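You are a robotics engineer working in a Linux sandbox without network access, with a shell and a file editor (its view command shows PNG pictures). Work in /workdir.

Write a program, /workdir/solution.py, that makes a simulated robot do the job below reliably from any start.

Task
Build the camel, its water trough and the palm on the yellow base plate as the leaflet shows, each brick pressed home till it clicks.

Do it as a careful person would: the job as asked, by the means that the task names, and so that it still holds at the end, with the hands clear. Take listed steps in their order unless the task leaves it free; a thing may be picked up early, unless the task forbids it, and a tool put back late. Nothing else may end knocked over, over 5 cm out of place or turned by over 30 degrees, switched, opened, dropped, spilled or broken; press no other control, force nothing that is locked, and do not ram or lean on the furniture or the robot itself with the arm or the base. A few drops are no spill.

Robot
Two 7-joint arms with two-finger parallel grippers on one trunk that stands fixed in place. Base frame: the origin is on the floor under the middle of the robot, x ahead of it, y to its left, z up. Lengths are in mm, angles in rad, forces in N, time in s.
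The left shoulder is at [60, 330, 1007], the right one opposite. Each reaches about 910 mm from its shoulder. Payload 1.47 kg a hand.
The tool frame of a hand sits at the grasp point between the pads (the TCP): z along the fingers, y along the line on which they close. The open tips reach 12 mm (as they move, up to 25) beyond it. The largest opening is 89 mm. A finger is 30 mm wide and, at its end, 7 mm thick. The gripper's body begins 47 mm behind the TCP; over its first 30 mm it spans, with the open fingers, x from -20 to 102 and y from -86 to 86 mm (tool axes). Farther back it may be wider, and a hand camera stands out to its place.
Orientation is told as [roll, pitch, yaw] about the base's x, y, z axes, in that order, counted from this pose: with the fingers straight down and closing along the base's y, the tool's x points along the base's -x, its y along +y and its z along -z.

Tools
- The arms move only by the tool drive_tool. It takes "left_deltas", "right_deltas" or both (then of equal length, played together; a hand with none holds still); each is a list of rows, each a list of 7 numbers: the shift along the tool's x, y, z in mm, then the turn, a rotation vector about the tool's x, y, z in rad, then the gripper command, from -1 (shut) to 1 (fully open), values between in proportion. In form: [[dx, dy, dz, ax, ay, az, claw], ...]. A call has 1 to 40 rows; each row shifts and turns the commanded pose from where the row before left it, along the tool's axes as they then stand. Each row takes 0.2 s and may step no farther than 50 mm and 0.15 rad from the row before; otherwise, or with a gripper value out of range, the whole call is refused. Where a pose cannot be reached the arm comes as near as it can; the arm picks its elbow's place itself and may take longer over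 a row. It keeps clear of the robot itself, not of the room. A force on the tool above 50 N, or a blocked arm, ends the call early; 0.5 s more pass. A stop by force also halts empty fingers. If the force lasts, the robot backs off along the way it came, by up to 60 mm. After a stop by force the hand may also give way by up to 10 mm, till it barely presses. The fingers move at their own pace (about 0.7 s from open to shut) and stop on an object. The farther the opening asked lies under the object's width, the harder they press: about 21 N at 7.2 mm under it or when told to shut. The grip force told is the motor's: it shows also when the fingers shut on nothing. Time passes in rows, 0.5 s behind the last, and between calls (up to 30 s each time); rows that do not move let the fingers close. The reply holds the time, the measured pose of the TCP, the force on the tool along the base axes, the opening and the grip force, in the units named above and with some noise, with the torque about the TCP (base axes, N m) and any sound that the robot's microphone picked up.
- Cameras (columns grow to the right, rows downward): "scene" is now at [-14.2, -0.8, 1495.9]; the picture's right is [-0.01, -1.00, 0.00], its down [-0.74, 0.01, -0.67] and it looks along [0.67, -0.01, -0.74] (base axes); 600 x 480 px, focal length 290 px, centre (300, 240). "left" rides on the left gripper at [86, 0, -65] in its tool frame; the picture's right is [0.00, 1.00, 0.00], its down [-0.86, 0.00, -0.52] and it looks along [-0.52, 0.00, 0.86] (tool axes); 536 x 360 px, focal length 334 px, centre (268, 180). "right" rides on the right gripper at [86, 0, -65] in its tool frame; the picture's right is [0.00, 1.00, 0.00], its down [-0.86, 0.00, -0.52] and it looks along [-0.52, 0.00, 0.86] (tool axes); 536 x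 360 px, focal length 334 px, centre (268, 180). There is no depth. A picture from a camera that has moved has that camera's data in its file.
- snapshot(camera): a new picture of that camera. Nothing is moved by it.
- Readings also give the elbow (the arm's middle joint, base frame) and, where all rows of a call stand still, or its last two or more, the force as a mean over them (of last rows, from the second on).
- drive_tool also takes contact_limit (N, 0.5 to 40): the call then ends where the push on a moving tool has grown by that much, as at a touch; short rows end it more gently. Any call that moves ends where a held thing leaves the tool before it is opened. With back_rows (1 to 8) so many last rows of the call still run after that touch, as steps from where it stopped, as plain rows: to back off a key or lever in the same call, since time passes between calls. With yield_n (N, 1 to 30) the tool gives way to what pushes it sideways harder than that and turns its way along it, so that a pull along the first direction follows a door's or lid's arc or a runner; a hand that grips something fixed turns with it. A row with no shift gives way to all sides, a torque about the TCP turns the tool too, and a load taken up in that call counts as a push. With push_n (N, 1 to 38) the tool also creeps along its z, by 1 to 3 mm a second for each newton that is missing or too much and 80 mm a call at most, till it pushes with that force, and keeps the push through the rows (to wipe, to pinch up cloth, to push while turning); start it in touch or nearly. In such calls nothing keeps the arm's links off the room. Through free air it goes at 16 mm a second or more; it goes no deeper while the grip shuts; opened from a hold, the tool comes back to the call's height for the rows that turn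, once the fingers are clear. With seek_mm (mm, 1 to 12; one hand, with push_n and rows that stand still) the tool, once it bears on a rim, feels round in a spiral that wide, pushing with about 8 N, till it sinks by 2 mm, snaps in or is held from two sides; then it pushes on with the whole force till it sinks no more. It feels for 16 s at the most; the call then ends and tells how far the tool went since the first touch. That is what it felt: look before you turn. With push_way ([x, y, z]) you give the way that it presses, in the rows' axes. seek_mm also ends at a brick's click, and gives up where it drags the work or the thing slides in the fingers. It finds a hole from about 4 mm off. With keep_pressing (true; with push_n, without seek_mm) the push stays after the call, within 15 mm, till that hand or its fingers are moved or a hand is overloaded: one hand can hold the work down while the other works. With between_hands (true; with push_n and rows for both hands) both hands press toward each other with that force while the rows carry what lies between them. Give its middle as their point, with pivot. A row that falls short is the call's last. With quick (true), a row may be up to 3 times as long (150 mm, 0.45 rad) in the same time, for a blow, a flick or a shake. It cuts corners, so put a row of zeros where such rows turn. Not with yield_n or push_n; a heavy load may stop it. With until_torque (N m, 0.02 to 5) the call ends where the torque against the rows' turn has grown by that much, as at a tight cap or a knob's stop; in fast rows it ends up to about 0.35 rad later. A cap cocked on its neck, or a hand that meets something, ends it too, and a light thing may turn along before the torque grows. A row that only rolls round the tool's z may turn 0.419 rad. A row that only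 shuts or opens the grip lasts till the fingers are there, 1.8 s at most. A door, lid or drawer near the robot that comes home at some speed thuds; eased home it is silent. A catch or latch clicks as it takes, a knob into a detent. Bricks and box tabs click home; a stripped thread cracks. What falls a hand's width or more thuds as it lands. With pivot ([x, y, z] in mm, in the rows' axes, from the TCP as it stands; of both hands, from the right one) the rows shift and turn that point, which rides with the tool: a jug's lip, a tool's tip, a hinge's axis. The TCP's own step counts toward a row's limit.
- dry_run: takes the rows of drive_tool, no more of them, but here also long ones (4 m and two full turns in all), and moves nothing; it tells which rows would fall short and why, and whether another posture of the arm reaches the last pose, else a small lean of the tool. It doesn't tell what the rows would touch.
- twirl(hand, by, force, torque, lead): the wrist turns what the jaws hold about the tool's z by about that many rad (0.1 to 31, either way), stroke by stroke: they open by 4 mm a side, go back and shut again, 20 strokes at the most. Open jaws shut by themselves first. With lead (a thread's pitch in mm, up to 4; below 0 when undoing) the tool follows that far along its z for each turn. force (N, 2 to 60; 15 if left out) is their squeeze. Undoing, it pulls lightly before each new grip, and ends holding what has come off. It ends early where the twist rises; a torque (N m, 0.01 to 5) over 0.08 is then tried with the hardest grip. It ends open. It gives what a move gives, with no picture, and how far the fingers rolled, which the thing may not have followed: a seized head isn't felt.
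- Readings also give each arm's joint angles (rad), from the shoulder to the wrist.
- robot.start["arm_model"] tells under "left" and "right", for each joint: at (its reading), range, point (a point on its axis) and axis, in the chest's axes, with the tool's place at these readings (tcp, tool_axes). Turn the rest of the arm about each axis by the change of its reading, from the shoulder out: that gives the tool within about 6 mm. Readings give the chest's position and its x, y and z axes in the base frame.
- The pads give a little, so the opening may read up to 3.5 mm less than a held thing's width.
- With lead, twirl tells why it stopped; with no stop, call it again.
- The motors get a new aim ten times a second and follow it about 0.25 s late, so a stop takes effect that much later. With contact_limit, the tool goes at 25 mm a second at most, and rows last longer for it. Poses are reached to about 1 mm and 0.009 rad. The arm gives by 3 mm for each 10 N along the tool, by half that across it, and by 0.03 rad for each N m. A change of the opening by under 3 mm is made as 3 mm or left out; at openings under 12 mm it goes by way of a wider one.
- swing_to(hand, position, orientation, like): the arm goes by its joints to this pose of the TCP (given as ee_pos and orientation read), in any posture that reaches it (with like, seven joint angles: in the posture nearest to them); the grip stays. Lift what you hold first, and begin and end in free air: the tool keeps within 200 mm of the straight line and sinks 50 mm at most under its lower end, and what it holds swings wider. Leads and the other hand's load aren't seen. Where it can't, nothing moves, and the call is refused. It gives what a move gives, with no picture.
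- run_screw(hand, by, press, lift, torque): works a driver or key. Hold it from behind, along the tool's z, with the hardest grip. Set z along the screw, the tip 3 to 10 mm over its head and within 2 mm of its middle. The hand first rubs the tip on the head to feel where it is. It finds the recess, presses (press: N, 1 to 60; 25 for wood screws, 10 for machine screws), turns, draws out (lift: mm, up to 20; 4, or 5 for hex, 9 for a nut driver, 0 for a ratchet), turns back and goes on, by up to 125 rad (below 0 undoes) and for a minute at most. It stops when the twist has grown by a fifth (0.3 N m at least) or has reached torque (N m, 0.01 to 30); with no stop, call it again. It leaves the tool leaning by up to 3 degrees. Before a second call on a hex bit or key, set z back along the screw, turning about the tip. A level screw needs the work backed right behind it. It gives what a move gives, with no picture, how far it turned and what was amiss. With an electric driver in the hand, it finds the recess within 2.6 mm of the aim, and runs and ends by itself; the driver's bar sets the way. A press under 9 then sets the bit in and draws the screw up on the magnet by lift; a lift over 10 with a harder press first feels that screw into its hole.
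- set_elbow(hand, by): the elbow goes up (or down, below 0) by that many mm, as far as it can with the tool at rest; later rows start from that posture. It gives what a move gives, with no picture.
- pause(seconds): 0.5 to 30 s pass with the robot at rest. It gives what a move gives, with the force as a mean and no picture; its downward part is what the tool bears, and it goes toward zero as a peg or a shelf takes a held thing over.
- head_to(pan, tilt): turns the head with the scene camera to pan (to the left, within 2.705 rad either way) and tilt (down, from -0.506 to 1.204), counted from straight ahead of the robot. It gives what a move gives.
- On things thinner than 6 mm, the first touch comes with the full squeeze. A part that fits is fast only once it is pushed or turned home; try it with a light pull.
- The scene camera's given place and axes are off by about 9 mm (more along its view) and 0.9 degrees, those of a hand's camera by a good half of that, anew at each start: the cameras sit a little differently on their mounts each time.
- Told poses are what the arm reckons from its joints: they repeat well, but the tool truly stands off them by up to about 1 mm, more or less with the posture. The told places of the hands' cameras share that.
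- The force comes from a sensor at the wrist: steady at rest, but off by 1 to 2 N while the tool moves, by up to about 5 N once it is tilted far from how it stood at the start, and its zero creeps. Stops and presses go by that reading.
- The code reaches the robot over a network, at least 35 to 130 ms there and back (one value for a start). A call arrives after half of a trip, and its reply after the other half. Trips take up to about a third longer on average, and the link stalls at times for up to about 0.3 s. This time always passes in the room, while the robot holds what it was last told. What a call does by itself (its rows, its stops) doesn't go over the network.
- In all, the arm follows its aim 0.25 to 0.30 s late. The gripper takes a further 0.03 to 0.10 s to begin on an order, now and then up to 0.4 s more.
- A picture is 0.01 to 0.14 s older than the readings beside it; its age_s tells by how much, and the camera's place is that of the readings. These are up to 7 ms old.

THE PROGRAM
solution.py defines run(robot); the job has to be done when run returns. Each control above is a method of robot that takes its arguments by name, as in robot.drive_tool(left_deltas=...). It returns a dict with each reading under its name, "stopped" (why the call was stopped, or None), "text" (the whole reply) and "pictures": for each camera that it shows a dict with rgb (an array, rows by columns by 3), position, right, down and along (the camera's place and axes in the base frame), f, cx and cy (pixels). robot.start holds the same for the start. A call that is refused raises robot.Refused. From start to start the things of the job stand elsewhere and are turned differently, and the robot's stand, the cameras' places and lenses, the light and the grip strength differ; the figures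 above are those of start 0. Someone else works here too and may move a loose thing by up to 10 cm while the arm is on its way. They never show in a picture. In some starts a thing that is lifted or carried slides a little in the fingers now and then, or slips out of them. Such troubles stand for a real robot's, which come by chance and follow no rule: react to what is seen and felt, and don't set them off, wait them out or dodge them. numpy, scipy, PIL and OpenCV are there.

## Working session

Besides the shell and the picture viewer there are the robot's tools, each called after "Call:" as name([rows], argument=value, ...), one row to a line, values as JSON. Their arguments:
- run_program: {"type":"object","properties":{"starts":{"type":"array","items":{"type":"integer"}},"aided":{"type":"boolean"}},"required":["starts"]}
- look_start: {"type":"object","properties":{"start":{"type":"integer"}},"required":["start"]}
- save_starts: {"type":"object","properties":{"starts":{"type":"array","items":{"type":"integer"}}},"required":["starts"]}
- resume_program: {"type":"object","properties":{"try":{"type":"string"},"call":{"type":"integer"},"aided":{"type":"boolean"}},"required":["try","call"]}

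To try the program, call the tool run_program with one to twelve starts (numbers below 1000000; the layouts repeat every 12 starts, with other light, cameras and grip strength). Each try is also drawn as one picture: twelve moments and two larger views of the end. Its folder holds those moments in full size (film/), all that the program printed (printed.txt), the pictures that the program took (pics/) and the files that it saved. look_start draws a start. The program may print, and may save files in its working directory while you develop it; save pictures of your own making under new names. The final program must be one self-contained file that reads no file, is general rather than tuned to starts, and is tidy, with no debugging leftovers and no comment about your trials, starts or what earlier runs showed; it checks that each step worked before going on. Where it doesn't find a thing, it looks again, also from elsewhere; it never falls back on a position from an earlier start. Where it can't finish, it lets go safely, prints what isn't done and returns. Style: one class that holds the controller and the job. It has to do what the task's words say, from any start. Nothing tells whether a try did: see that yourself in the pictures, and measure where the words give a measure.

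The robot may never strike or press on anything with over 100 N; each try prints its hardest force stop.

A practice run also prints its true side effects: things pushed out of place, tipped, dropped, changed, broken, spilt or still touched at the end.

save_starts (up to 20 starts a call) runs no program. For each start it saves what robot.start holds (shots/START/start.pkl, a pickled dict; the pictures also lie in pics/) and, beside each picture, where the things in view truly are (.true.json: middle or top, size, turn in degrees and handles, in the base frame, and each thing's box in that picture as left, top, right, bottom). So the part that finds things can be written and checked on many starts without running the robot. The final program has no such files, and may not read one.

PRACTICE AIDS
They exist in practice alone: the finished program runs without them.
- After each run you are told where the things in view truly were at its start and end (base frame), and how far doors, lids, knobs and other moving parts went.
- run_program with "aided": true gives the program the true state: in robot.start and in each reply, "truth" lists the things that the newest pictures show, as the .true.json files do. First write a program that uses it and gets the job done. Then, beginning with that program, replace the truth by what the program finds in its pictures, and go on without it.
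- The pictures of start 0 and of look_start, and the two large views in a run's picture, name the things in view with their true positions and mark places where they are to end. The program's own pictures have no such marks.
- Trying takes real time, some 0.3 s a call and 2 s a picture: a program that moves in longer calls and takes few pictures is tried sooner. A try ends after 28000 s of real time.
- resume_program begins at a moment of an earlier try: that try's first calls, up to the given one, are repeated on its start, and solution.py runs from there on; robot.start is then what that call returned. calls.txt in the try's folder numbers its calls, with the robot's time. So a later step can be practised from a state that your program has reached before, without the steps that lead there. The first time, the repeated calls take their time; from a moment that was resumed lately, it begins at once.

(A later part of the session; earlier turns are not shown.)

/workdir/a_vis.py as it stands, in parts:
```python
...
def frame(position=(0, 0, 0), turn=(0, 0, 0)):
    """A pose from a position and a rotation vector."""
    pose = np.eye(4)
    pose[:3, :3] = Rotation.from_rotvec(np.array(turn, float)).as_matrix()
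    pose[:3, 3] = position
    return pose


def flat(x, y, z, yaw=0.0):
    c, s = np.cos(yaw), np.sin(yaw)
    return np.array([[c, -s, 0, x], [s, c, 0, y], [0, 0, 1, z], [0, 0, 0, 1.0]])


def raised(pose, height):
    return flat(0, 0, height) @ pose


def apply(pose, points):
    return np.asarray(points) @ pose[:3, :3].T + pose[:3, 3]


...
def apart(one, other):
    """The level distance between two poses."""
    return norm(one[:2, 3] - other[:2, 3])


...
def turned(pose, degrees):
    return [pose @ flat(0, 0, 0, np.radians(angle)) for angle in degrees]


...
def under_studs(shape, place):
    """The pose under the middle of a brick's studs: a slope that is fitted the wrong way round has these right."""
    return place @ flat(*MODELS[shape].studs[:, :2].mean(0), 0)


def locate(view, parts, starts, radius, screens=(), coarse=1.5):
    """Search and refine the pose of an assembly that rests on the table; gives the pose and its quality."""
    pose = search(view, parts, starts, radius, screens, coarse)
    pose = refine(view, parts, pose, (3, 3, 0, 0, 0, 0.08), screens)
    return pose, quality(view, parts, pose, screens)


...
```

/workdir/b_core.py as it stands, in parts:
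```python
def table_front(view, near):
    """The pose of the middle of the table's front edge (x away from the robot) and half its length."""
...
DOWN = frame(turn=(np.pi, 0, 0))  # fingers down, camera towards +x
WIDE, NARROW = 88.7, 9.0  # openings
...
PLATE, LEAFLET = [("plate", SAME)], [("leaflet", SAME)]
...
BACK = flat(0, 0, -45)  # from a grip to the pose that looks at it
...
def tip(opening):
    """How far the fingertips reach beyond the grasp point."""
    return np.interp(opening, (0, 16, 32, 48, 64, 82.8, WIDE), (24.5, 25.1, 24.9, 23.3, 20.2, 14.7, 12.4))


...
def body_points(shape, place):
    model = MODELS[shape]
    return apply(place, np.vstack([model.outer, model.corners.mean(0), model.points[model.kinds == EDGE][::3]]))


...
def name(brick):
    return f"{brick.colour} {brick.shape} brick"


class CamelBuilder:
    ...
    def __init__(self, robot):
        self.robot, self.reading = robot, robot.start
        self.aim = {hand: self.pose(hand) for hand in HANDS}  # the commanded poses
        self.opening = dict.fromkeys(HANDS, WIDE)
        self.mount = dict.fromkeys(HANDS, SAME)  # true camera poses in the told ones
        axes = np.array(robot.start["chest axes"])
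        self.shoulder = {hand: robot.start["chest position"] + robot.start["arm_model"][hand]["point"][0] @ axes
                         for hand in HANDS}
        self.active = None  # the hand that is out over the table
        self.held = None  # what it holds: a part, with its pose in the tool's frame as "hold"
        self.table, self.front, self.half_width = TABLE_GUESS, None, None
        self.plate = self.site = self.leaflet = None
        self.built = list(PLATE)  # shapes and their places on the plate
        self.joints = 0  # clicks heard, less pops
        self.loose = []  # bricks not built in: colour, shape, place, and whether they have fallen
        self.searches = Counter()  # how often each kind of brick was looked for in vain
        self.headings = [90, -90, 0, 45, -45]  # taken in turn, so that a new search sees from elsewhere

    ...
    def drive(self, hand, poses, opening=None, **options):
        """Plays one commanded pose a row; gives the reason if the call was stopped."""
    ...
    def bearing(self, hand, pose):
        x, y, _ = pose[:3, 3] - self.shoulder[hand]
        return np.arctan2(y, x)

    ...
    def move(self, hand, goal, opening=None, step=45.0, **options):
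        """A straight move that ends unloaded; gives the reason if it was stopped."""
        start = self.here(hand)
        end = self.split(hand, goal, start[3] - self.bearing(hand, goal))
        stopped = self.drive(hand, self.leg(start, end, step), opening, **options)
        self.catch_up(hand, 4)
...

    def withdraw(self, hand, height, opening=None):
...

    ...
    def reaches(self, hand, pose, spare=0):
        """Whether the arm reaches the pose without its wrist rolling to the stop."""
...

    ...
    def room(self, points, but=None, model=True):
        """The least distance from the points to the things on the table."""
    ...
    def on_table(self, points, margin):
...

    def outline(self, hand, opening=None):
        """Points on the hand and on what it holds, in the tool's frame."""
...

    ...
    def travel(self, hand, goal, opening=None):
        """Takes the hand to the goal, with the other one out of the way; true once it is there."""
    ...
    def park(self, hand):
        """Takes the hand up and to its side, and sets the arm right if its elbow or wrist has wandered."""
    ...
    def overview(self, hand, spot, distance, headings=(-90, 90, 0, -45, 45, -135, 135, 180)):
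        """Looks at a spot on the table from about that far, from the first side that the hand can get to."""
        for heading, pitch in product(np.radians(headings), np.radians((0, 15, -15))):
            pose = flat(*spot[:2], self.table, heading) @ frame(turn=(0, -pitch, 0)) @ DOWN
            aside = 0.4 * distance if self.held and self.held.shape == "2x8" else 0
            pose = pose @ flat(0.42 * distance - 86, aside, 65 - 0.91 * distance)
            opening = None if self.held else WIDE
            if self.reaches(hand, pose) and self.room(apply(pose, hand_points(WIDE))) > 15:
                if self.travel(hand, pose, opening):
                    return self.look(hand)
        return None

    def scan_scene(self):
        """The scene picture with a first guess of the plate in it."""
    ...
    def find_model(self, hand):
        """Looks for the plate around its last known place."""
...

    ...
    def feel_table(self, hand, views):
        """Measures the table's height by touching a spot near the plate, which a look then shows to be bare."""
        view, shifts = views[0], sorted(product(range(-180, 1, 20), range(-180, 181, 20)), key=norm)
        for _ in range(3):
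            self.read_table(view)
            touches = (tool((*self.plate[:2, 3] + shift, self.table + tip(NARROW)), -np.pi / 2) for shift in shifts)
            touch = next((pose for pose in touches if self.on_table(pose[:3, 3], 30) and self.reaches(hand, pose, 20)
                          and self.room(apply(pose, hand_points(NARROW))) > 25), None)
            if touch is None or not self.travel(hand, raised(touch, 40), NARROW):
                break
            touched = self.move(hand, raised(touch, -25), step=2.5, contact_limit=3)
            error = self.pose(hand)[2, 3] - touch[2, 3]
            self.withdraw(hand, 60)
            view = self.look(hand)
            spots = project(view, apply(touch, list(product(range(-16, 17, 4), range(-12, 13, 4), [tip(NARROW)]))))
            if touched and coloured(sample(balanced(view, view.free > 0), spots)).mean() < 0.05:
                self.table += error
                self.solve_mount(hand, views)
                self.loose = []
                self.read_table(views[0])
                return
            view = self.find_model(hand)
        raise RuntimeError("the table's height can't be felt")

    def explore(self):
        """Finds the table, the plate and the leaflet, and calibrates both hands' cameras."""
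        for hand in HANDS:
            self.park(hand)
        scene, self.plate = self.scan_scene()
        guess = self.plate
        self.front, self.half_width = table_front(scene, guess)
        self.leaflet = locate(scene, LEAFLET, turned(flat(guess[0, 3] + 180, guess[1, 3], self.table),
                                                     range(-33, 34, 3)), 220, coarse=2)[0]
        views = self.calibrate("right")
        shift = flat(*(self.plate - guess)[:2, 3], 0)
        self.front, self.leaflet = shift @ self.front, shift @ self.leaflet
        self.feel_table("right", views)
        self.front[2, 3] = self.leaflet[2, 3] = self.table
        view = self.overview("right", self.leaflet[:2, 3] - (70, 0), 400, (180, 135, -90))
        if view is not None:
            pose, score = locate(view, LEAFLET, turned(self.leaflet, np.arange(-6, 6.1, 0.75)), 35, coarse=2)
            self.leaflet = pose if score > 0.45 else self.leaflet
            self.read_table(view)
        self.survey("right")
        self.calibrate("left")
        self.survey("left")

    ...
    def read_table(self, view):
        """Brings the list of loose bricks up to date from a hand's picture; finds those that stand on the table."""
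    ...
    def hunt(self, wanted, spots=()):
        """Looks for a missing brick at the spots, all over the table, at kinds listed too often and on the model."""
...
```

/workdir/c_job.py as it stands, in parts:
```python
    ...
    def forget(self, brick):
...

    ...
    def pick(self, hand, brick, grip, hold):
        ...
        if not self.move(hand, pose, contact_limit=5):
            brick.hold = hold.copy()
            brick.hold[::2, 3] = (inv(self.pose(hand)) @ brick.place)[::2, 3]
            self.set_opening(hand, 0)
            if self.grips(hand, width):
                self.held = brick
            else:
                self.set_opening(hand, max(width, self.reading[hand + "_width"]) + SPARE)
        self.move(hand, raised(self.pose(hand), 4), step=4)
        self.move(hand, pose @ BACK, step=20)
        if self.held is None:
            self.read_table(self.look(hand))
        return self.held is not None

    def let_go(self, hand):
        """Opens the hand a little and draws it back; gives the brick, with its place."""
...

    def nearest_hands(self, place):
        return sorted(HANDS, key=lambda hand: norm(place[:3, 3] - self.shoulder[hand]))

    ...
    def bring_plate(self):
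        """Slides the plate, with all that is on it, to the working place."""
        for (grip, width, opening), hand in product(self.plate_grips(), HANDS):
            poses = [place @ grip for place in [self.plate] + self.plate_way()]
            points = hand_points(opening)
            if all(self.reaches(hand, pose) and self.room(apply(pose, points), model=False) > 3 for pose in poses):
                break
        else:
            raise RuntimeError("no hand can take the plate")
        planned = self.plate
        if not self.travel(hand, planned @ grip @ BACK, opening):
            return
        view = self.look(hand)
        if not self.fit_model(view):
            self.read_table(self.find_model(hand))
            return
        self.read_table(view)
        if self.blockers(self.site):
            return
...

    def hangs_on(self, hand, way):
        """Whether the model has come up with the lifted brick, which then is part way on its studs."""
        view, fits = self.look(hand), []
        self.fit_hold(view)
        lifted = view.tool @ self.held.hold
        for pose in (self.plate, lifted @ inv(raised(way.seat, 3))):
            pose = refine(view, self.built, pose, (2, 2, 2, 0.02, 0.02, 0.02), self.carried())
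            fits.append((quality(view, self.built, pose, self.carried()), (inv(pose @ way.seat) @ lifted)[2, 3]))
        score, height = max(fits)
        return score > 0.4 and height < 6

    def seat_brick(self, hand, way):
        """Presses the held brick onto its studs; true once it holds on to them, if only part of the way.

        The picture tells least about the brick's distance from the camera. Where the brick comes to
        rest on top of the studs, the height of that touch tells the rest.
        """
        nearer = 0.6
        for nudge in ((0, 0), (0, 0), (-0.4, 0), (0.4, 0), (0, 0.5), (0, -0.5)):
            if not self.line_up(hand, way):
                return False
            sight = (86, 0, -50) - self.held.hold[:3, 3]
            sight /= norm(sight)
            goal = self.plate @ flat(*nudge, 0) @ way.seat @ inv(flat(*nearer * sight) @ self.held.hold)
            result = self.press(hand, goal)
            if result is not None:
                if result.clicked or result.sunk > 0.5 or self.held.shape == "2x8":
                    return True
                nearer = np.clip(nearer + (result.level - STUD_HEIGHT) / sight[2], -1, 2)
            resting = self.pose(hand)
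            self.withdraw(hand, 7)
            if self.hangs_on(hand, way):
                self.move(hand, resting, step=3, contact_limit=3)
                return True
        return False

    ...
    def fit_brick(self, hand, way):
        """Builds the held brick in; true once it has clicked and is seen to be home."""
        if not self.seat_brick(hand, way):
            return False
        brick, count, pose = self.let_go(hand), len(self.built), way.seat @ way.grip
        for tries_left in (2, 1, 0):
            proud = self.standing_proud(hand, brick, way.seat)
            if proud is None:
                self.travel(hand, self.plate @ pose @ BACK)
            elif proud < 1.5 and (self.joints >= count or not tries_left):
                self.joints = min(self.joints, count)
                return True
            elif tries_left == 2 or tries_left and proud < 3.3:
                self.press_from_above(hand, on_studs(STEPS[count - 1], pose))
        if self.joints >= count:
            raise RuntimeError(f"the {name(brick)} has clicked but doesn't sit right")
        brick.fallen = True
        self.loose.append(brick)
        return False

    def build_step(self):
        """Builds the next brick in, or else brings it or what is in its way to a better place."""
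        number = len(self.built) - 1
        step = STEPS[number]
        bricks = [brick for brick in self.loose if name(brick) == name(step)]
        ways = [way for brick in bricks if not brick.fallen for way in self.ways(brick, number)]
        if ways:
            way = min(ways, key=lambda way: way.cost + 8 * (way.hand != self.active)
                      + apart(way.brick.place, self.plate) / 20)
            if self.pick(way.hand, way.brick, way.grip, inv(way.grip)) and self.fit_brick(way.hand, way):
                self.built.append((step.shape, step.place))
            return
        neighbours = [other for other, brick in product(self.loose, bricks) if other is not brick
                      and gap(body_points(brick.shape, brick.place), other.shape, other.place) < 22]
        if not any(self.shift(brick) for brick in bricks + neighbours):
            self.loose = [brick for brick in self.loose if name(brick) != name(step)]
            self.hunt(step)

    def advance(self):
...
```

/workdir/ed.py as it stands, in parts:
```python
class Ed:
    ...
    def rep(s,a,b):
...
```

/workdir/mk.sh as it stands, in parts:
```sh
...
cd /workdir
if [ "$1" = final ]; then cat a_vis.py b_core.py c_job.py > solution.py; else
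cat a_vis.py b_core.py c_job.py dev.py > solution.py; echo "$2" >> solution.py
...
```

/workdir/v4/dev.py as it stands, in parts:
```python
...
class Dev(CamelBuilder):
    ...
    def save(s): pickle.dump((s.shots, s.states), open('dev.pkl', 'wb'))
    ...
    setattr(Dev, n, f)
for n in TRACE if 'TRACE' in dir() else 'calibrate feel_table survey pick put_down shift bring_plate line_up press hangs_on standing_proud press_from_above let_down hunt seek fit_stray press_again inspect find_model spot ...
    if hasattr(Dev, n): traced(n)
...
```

```bash
cd /workdir && cat > e_9c.py <<'E'
from ed import Ed
b=Ed('b_core.py')
b.rep('''        """Looks at a spot on the table from about that far, from the first side that the hand can get to."""
        for heading, pitch in product(np.radians(headings), np.radians((0, 15, -15))):
            pose = flat(*spot[:2], self.table, heading) @ frame(turn=(0, -pitch, 0)) @ DOWN
''','''        """Looks at a spot on the table from about that far, from the first side that the hand can get to.

        If it gets to none, it aims short of the spot.
        """
        aims = [spot[:2] + share * (self.shoulder[hand][:2] - spot[:2]) for share in (0, 0.05, 0.1, 0.15, 0.2)]
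        for aim, heading, pitch in product(aims, np.radians(headings), np.radians((0, 15, -15))):
            pose = flat(*aim, self.table, heading) @ frame(turn=(0, -pitch, 0)) @ DOWN
''')
b.rep('''sorted(product(range(-180, 1, 20), range(-180, 181, 20)), key=norm)''',
      '''sorted(product(range(-180, 141, 20), range(-200, 201, 20)), key=norm)''')
b.rep('''                self.loose = []
                self.read_table(views[0])
''','''                self.loose = []
                self.read_table(self.find_model(hand))
''')
b.rep('''        shift = flat(*(self.plate - guess)[:2, 3], 0)
''','''        self.park("right")
        shift = flat(*(self.plate - self.scan_scene()[1])[:2, 3], 0)  # the scene camera's error
''')
b.rep('''        guess = self.plate
        self.front, self.half_width = table_front(scene, guess)
        self.leaflet = locate(scene, LEAFLET, turned(flat(guess[0, 3] + 180, guess[1, 3], self.table),
                                                     range(-33, 34, 3)), 220, coarse=2)[0]
''','''        self.front, self.half_width = table_front(scene, self.plate)
        behind = flat(self.plate[0, 3] + 180, self.plate[1, 3], self.table)
        self.leaflet = locate(scene, LEAFLET, turned(behind, range(-33, 34, 3)), 220, coarse=2)[0]
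''')
b.save()
c=Ed('c_job.py')
c.rep('''        self.move(hand, raised(self.pose(hand), 4), step=4)
        self.move(hand, pose @ BACK, step=20)
''','''        resting, on_model = self.pose(hand), brick.place[2, 2] > 0.98 and brick.place[2, 3] > self.table + 3
        self.move(hand, raised(resting, 8 if on_model else 4), step=4)
        if self.held and on_model and self.hangs_on(hand, raised(inv(self.plate) @ brick.place, -3)):
            self.move(hand, resting, step=3, contact_limit=3)
            self.loose.append(self.let_go(hand))
            return False
        self.move(hand, pose @ BACK, step=20)
''')
c.rep('''    def nearest_hands(self, place):''','''    def drag(self, shape, place, brick=None):
        """Draws a part that no hand can grip into the open, with the fingertips pressed on its top.

        Gives the spot where it should be then, or None if the fingers can't get there.
        """
        points, others = body_points(shape, place), dict(but=brick, model=brick is not None)
        top = np.r_[under_studs(shape, place)[:2, 3], points[:, 2].max()]
        for hand, lean in product(self.nearest_hands(place), np.radians((15, 30, 45, 60))):
            outward = flat(*top, self.bearing(hand, place))
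            pose = outward @ frame(turn=(0, -lean, 0)) @ DOWN @ flat(15, 0, -tip(NARROW))
            ways = [-60 * way[:3, 0] for way in turned(outward, range(-75, 76, 15))]
            ways = [way for way in ways if self.on_table(points + way, 25).all()]
            if (ways and self.reaches(hand, raised(pose, -3)) and self.room(apply(pose, self.outline(hand, NARROW)),
                                                                            **others) > 3
                    and self.travel(hand, raised(pose, 30), NARROW)):
                break
        else:
            return None
        way = max(ways, key=lambda way: min(self.room(np.vstack([points + way / 2, points + way]), **others), 20)
                  - 0.3 * way @ outward[:3, 0])
        if self.move(hand, raised(pose, -7), step=2, contact_limit=2.5):
            pressed = raised(self.pose(hand), -1.2)
            self.drive(hand, [flat(*share * way) @ pressed for share in np.linspace(0, 1, 13)], contact_limit=20)
        self.withdraw(hand, 45)
        return place[:3, 3] + way

    def nearest_hands(self, place):''')
c.rep('''        else:
            raise RuntimeError("no hand can take the plate")
''','''        else:
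            if len(self.built) > 1 or self.drag("plate", self.plate) is None:
                raise RuntimeError("no hand can take the plate")
            self.read_table(self.find_model(self.active))
            return
''')
c.rep('''    def hangs_on(self, hand, way):''','''    def hangs_on(self, hand, seat):''')
c.rep('''lifted @ inv(raised(way.seat, 3))''','''lifted @ inv(raised(seat, 3))''')
c.rep('''(inv(pose @ way.seat) @ lifted)''','''(inv(pose @ seat) @ lifted)''')
c.rep('''self.hangs_on(hand, way):''','''self.hangs_on(hand, way.seat):''')
c.rep('''        if not self.seat_brick(hand, way):
            return False
        brick, count''','''        try:
            if not self.seat_brick(hand, way):
                return False
        except InterruptedError as trouble:
            if apart(self.pose(hand) @ self.held.hold, self.plate @ way.seat) > 5:
                raise
            print(f"Looking at its studs, because {trouble} right over them.")
        brick, count''')
c.rep('''        brick.fallen = True
        self.loose.append(brick)
        return False
''','''        if proud is None:
            self.hunt(brick, [(self.plate @ way.seat)[:3, 3]])
        else:
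            brick.fallen = True
            self.loose.append(brick)
        return False
''')
c.rep('''        if not any(self.shift(brick) for brick in bricks + neighbours):
            self.loose = [brick for brick in self.loose if name(brick) != name(step)]
            self.hunt(step)
''','''        if any(self.shift(brick) for brick in bricks + neighbours):
            return
        for brick in bricks:
            spot = self.drag(brick.shape, brick.place, brick)
            if spot is not None:
                self.forget(brick)
                self.hunt(step, [spot])
                return
        self.loose = [brick for brick in self.loose if name(brick) != name(step)]
        self.hunt(step)
''')
c.save()
d=Ed('dev.py')
d.rep("choose_site let_go'","choose_site let_go drag'")
d.save()
E
python e_9c.py; cat mk.sh; ./mk.sh dev "STOP=9;VERBOSE=True" runs/025_start56 336
```

```text
#!/bin/bash
# mk.sh final | mk.sh dev ["PROBE=True; STOP=3"] [RUNDIR CALL]
cd /workdir
if [ "$1" = final ]; then cat a_vis.py b_core.py c_job.py > solution.py; else
cat a_vis.py b_core.py c_job.py dev.py > solution.py; echo "$2" >> solution.py
if [ -n "$3" ]; then python -c "
import pickle,base64
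st=pickle.load(open('$3/dev.pkl','rb'))[1][$4]
print('RESUME=%r'%base64.b64encode(pickle.dumps(st)))" >> solution.py; fi; fi
python -c "import solution" && wc -l solution.py
1938 solution.py
```

Call:
resume_program(try="025_start56", call=336)

```text
start 56: the program ran to its end; ended at 572 s after 59 calls; force stops 0; side effects: none; picture: runs/026_start56/film.png
truly, at the start (base frame, mm): yellow base plate middle [689.0, 1.0, 745.0], turned -97.0 degrees; brown two-by-two brick middle [559.0, -128.0, 752.0], turned 68.0 degrees; brown two-by-two brick middle [705.0, -320.0, 752.0], turned -117.0 degrees; blue two-by-two brick middle [561.0, -202.0, 752.0], turned -71.0 degrees; orange two-by-two brick middle [783.0, 135.0, 752.0], turned -72.0 degrees; orange two-by-two brick middle [764.0, -200.0, 752.0], turned 95.0 degrees; orange two-by-eight brick middle [638.0, 255.0, 752.0], turned -92.0 degrees; orange two-by-two sloped brick middle [830.0, -192.0, 752.0], turned -92.0 degrees; red two-by-two brick middle [569.0, 336.0, 752.0], turned 64.0 degrees; orange two-by-two sloped brick middle [570.0, 217.0, 752.0], turned 83.0 degrees; orange two-by-two brick middle [654.0, -221.0, 752.0], turned -113.0 degrees; white two-by-two brick middle [615.0, -394.0, 752.0], turned -92.0 degrees; orange two-by-two brick middle [665.0, 452.0, 752.0], turned -78.0 degrees; orange two-by-three sloped brick middle [549.0, -441.0, 752.0], turned -83.0 degrees; brown two-by-two brick middle [738.0, 250.0, 752.0], turned 57.0 degrees; brown two-by-two brick middle [597.0, -342.0, 752.0], turned -76.0 degrees
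truly, at the end (base frame, mm): yellow base plate middle [602.0, 30.0, 745.0], turned -90.0 degrees; brown two-by-two brick middle [602.0, 110.0, 758.0], turned 90.0 degrees; brown two-by-two brick middle [705.0, -320.0, 752.0], turned -117.0 degrees; blue two-by-two brick middle [602.0, -18.0, 758.0], turned -90.0 degrees; orange two-by-two brick middle [783.0, 135.0, 752.0], turned -72.0 degrees; orange two-by-eight brick middle [602.0, 62.0, 797.0], turned -90.0 degrees; orange two-by-two sloped brick middle [602.0, 46.0, 816.0], turned -90.0 degrees; red two-by-two brick middle [602.0, 78.0, 816.0], turned 90.0 degrees; orange two-by-two sloped brick middle [602.0, 110.0, 816.0], turned 90.0 degrees; orange two-by-two brick middle [602.0, 110.0, 777.0], turned -90.0 degrees; white two-by-two brick middle [615.0, -394.0, 752.0], turned -92.0 degrees; orange two-by-two brick middle [665.0, 452.0, 752.0], turned -78.0 degrees; orange two-by-three sloped brick middle [549.0, -441.0, 752.0], turned -83.0 degrees; brown two-by-two brick middle [738.0, 250.0, 752.0], turned 57.0 degrees; brown two-by-two brick middle [602.0, 46.0, 758.0], turned -90.0 degrees; brown two-by-two brick middle [713.0, 318.0, 752.0], turned -39.0 degrees
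Not finished, because dev stop. Bricks not built in: white 2x2 brick, orange 2x2 brick, orange 2x2 brick, orange 2x3 sloped brick, brown 2x2 brick, brown 2x2 brick, brown 2x2 brick, brown 2x2 brick, green 2x4 brick, green 2x4 brick, green 2x2 brick.
built 9 calls 59 clock 571.6 cpu 14
```

```bash
cd /workdir && awk '$1<=40' runs/026_start56/log.txt | cut -c1-230 | sed 's/ J \[.*//' | grep -v spot_model
```

```text
   0  455.5 == ADVANCE step 9 orange 2x2 sloped brick cpu 1
   0  455.5 > shift <orange 2x2 sloped [887.65 -241.92 740.66 0.0 0.0 -116.05]>
   0  455.5 < shift False
   0  455.5 > drag 2x2 sloped [887.65 -241.92 740.66 0.0 0.0 -116.05] <orange 2x2 sloped [887.65 -241.92 740.66 0.0 0.0 -116.05]>
   1  457.9  . r 6 [883.9, -235.3, 822.1] F [-0.3, 0.4, 0.2] M [-0.04, -0.02, -0.04] w 9.2 g 0.2   
   2  462.5  . r 19 [884.6, -235.5, 788.6] F [-0.3, 0.3, 0.7] M [0.0, -0.06, -0.03] w 9.2 g 0.1  stopped in row 19 (right hand): the force on the tool changed by as much as was asked; the 
   3  465.8  . r 13 [825.0, -242.5, 788.6] F [0.5, 0.1, 2.5] M [0.01, -0.1, -0.04] w 9.2 g 0.1   
   4  467.3  . r 4 [824.7, -241.8, 833.7] F [-0.2, 0.1, -0.1] M [-0.01, -0.04, 0.0] w 9.2 g 0.0   
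   4  467.3 < drag [ 827.99 -248.29  740.66]
   4  467.3 > hunt <orange 2x2 sloped [-16.0 0.0 64.0 0.0 0.0 0.0]> ([ 827.99 -248.29  740.66])
   4  467.3  > find_model right
   5  471.8   . r 19 [559.7, -499.6, 991.9] F [-0.2, 0.3, 0.6] M [-0.06, -0.04, 0.0] w 9.2 g 0.1   
   6  479.6   . r 35 [528.5, 30.3, 1022.1] F [-0.1, 0.5, 0.3] M [-0.07, -0.02, -0.01] w 88.9 g 0.0   
   8  480.7   LOOK right [528.5 30.0 1022.3 179.94 0.11 179.77]
   8  480.7  < find_model <view>
   8  480.7  > seek <orange 2x2 sloped [-16.0 0.0 64.0 0.0 0.0 0.0]> [ 827.99 -248.29  740.66]
   9  484.7   . r 9 [766.8, -186.9, 924.2] F [-0.2, 0.2, 0.2] M [-0.03, -0.03, 0.0] w 88.4 g 0.1   
  11  485.8   LOOK right [766.5 -186.8 924.7 180.0 14.9 135.19]
  11  485.8   model False [603.42 30.09 741.15 0.0 0.0 -89.77] q 0.00
  11  485.8   table 12 new ['<orange 2x2 sloped [828.05 -247.78 740.66 0.0 0.0 -113.86]>'] gone [] 0.9s
  11  485.8  < seek True
  11  485.8 == ADVANCE step 9 orange 2x2 sloped brick cpu 4
  11  485.8 > shift <orange 2x2 sloped [828.05 -247.78 740.66 0.0 0.0 -113.86]>
  11  485.8  > pick right <orange 2x2 sloped [828.05 -247.78 740.66 0.0 0.0 -113.86]> [2.52 0.0 31.57 180.0 30.0 0.0] [13.6 -0.0 28.6 180.0 30.0 0.0]
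  12  495.5   . r 37 [818.1, -269.8, 812.1] F [-0.3, 0.3, 0.1] M [-0.06, -0.05, -0.03] w 39.2 g 0.1   
  14  496.6   LOOK right [818.3 -269.8 812.2 -179.89 30.02 -113.71]
  14  496.6  < pick False
  14  496.6 < shift True
  14  496.6 == ADVANCE step 9 orange 2x2 sloped brick cpu 7
  14  496.6 > shift <orange 2x2 sloped [828.62 -247.21 740.66 0.0 0.0 -113.73]>
  14  496.6  > pick right <orange 2x2 sloped [828.62 -247.21 740.66 0.0 0.0 -113.73]> [0.0 1.05 29.73 180.0 20.0 -90.0] [11.16 -0.0 27.58 160.0 0.0 -90.0]
  15  507.4   . r 40 [816.1, -240.7, 814.2] F [-0.3, 0.3, 0.3] M [-0.02, -0.04, -0.01] w 39.2 g 0.1   
  17  508.5   LOOK right [816.1 -240.9 814.0 179.89 20.23 156.62]
  18  511.5   . r 1 [818.7, -243.8, 800.2] F [-0.3, 0.4, 0.2] M [-0.06, -0.04, -0.01] w 39.2 g 0.0   
  19  513.6   . r 1 [828.5, -248.5, 769.9] F [0.2, 0.8, 0.0] M [-0.1, 0.01, -0.03] w 39.2 g 0.1   
  20  514.9   . r 2 [828.5, -248.8, 770.2] F [-0.3, 0.7, 0.3] M [-0.1, -0.05, -0.02] w 31.7 g 28.0   
  21  515.9   . r 1 [827.7, -248.8, 773.0] F [-0.3, 0.2, 0.3] M [-0.01, -0.04, 0.0] w 31.7 g 27.6   
  22  517.2   . r 3 [815.0, -243.1, 812.1] F [-0.3, 0.1, 0.0] M [-0.02, -0.06, 0.0] w 31.7 g 28.0   
  22  517.2  < pick True
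  22  517.2  > put_down
  23  518.9   . r 4 [722.0, -245.6, 812.1] F [-0.3, 0.3, 0.1] M [-0.03, -0.05, 0.01] w 31.7 g 27.9   
  25  520.0   LOOK right [722.4 -245.4 812.2 180.0 19.77 155.99]
  25  520.0   hold True [10.3  -0.23 27.44] change [0.26 -0.28 -0.02 -0.11 0.02 -0.01] q 0.63
  26  522.7   . r 3 [736.1, -251.5, 779.7] F [-0.4, 0.4, 0.4] M [-0.04, -0.06, 0.0] w 31.7 g 28.6   
  27  525.1   . r 8 [737.0, -251.3, 770.2] F [-0.2, 0.2, 0.4] M [-0.03, -0.06, 0.0] w 31.7 g 27.8  stopped in row 8 (right hand): the force on the tool changed by as much as was asked; the  
  27  525.1   > let_go right
  28  526.4    . r 2 [737.0, -251.3, 770.2] F [-0.2, 0.1, 0.1] M [-0.01, -0.04, 0.0] w 40.0 g 0.1   
  29  527.7    . r 3 [722.2, -245.5, 811.8] F [-0.5, 0.1, -0.2] M [-0.03, -0.07, 0.01] w 40.0 g 0.0   
  29  527.7   < let_go <orange 2x2 sloped [736.51 -251.39 740.89 -0.25 -0.01 -114.0]>
  29  527.7 < shift True
  29  527.7 == ADVANCE step 9 orange 2x2 sloped brick cpu 10
  29  527.7 > pick right <orange 2x2 sloped [736.51 -251.39 740.66 0.0 0.0 -114.0]> [1.0 0.0 29.0 180.0 0.0 0.0] [-1.0 -0.0 29.0 -180.0 0.0 0.0]
  30  536.1  . r 38 [736.1, -251.7, 814.6] F [-0.6, 0.2, 0.1] M [-0.02, -0.1, 0.0] w 40.0 g 0.0   
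  32  537.2  LOOK right [736.0 -251.8 814.4 -179.48 0.0 -114.0]
  33  539.6  . r 1 [735.1, -251.9, 800.9] F [-0.5, 0.5, 0.2] M [-0.09, -0.08, 0.0] w 39.6 g 0.0   
  34  541.5  . r 1 [735.5, -252.1, 769.4] F [-0.4, 0.3, 0.3] M [-0.04, -0.07, 0.0] w 40.0 g 0.2   
  35  542.8  . r 2 [735.6, -252.1, 769.5] F [-0.4, 0.3, 0.2] M [-0.04, -0.07, 0.0] w 31.7 g 27.9   
  36  543.7  . r 1 [735.7, -252.1, 772.7] F [-0.3, 0.1, -0.1] M [-0.02, -0.05, 0.0] w 31.7 g 28.1   
  37  545.2  . r 3 [735.5, -251.8, 814.0] F [-0.2, 0.5, 0.1] M [-0.07, -0.04, 0.0] w 31.7 g 28.4   
  37  545.2 < pick True
  37  545.2 > line_up right way(right <orange 2x2 sloped [736.32 -250.6 740.66 0.0 0.0 -113.73]> grip[1.0 0.0 29.0 180.0 0.0 0.0] cost 1)
  38  547.7  . r 9 [602.8, 42.4, 866.6] F [-0.3, 0.4, 0.3] M [-0.05, -0.05, 0.0] w 31.7 g 27.7   
  40  548.8  LOOK right [603.0 41.9 866.7 -179.6 -0.11 -89.82]
  40  548.8  hold True [-0.9  -0.5  28.89] change [0.65 -0.52 0.15 -0.04 0.32 0.04] q 0.69
  40  548.8  model True [603.61 29.55 740.75 -0.04 -0.02 -89.67] q 0.70
```

```bash
cd /workdir && ls && cat mk.sh && wc -l a_vis.py b_core.py c_job.py dev.py
```

```text
a_vis.py
b_core.py
base.py
c_job.py
ctl0.py
dbg.py
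dev.py
dv.py
e1.py
e2.py
e3.py
e4.py
e5.py
e6.py
e_7a.py
e_7b.py
e_7c.py
e_7d.py
e_7e.py
e_8a.py
e_9a.py
e_9b.py
e_9c.py
ed.py
fin.py
lg.sh
m0.py
mk.sh
mont.py
pics
plot.py
pp.sh
probe.py
runs
sh.py
shots
sm.py
solution.py
start0
t1.py
t10.py
t11.py
t12.py
t13.py
t14.py
t15.py
t16.py
t17.py
t18.py
t19.py
t2.py
t20.py
t21.py
t22.py
t23.py
t24.py
t25.py
t26.py
t27.py
t28.py
t29.py
t2b.py
t3.py
t30.py
t31.py
t32.py
t33.py
t34.py
t35.py
t36.py
t37.py
t38.py
t39.py
t4.py
t40.py
t41.py
t42.py
t43.py
t44.py
t45.py
t46.py
t47.py
t48.py
t49.py
t5.py
t50.py
t6.py
t7.py
t8.py
t9.py
tmp
tr.py
v1
v2
v3
v4
vis.py
x1.py
x2.py
x3.py
x4.py
#!/bin/bash
# mk.sh final | mk.sh dev ["PROBE=True; STOP=3"] [RUNDIR CALL]
cd /workdir
if [ "$1" = final ]; then cat a_vis.py b_core.py c_job.py > solution.py; else
cat a_vis.py b_core.py c_job.py dev.py > solution.py; echo "$2" >> solution.py
if [ -n "$3" ]; then python -c "
import pickle,base64
st=pickle.load(open('$3/dev.pkl','rb'))[1][$4]
print('RESUME=%r'%base64.b64encode(pickle.dumps(st)))" >> solution.py; fi; fi
python -c "import solution" && wc -l solution.py
   479 a_vis.py
   790 b_core.py
   547 c_job.py
   120 dev.py
  1936 total
```

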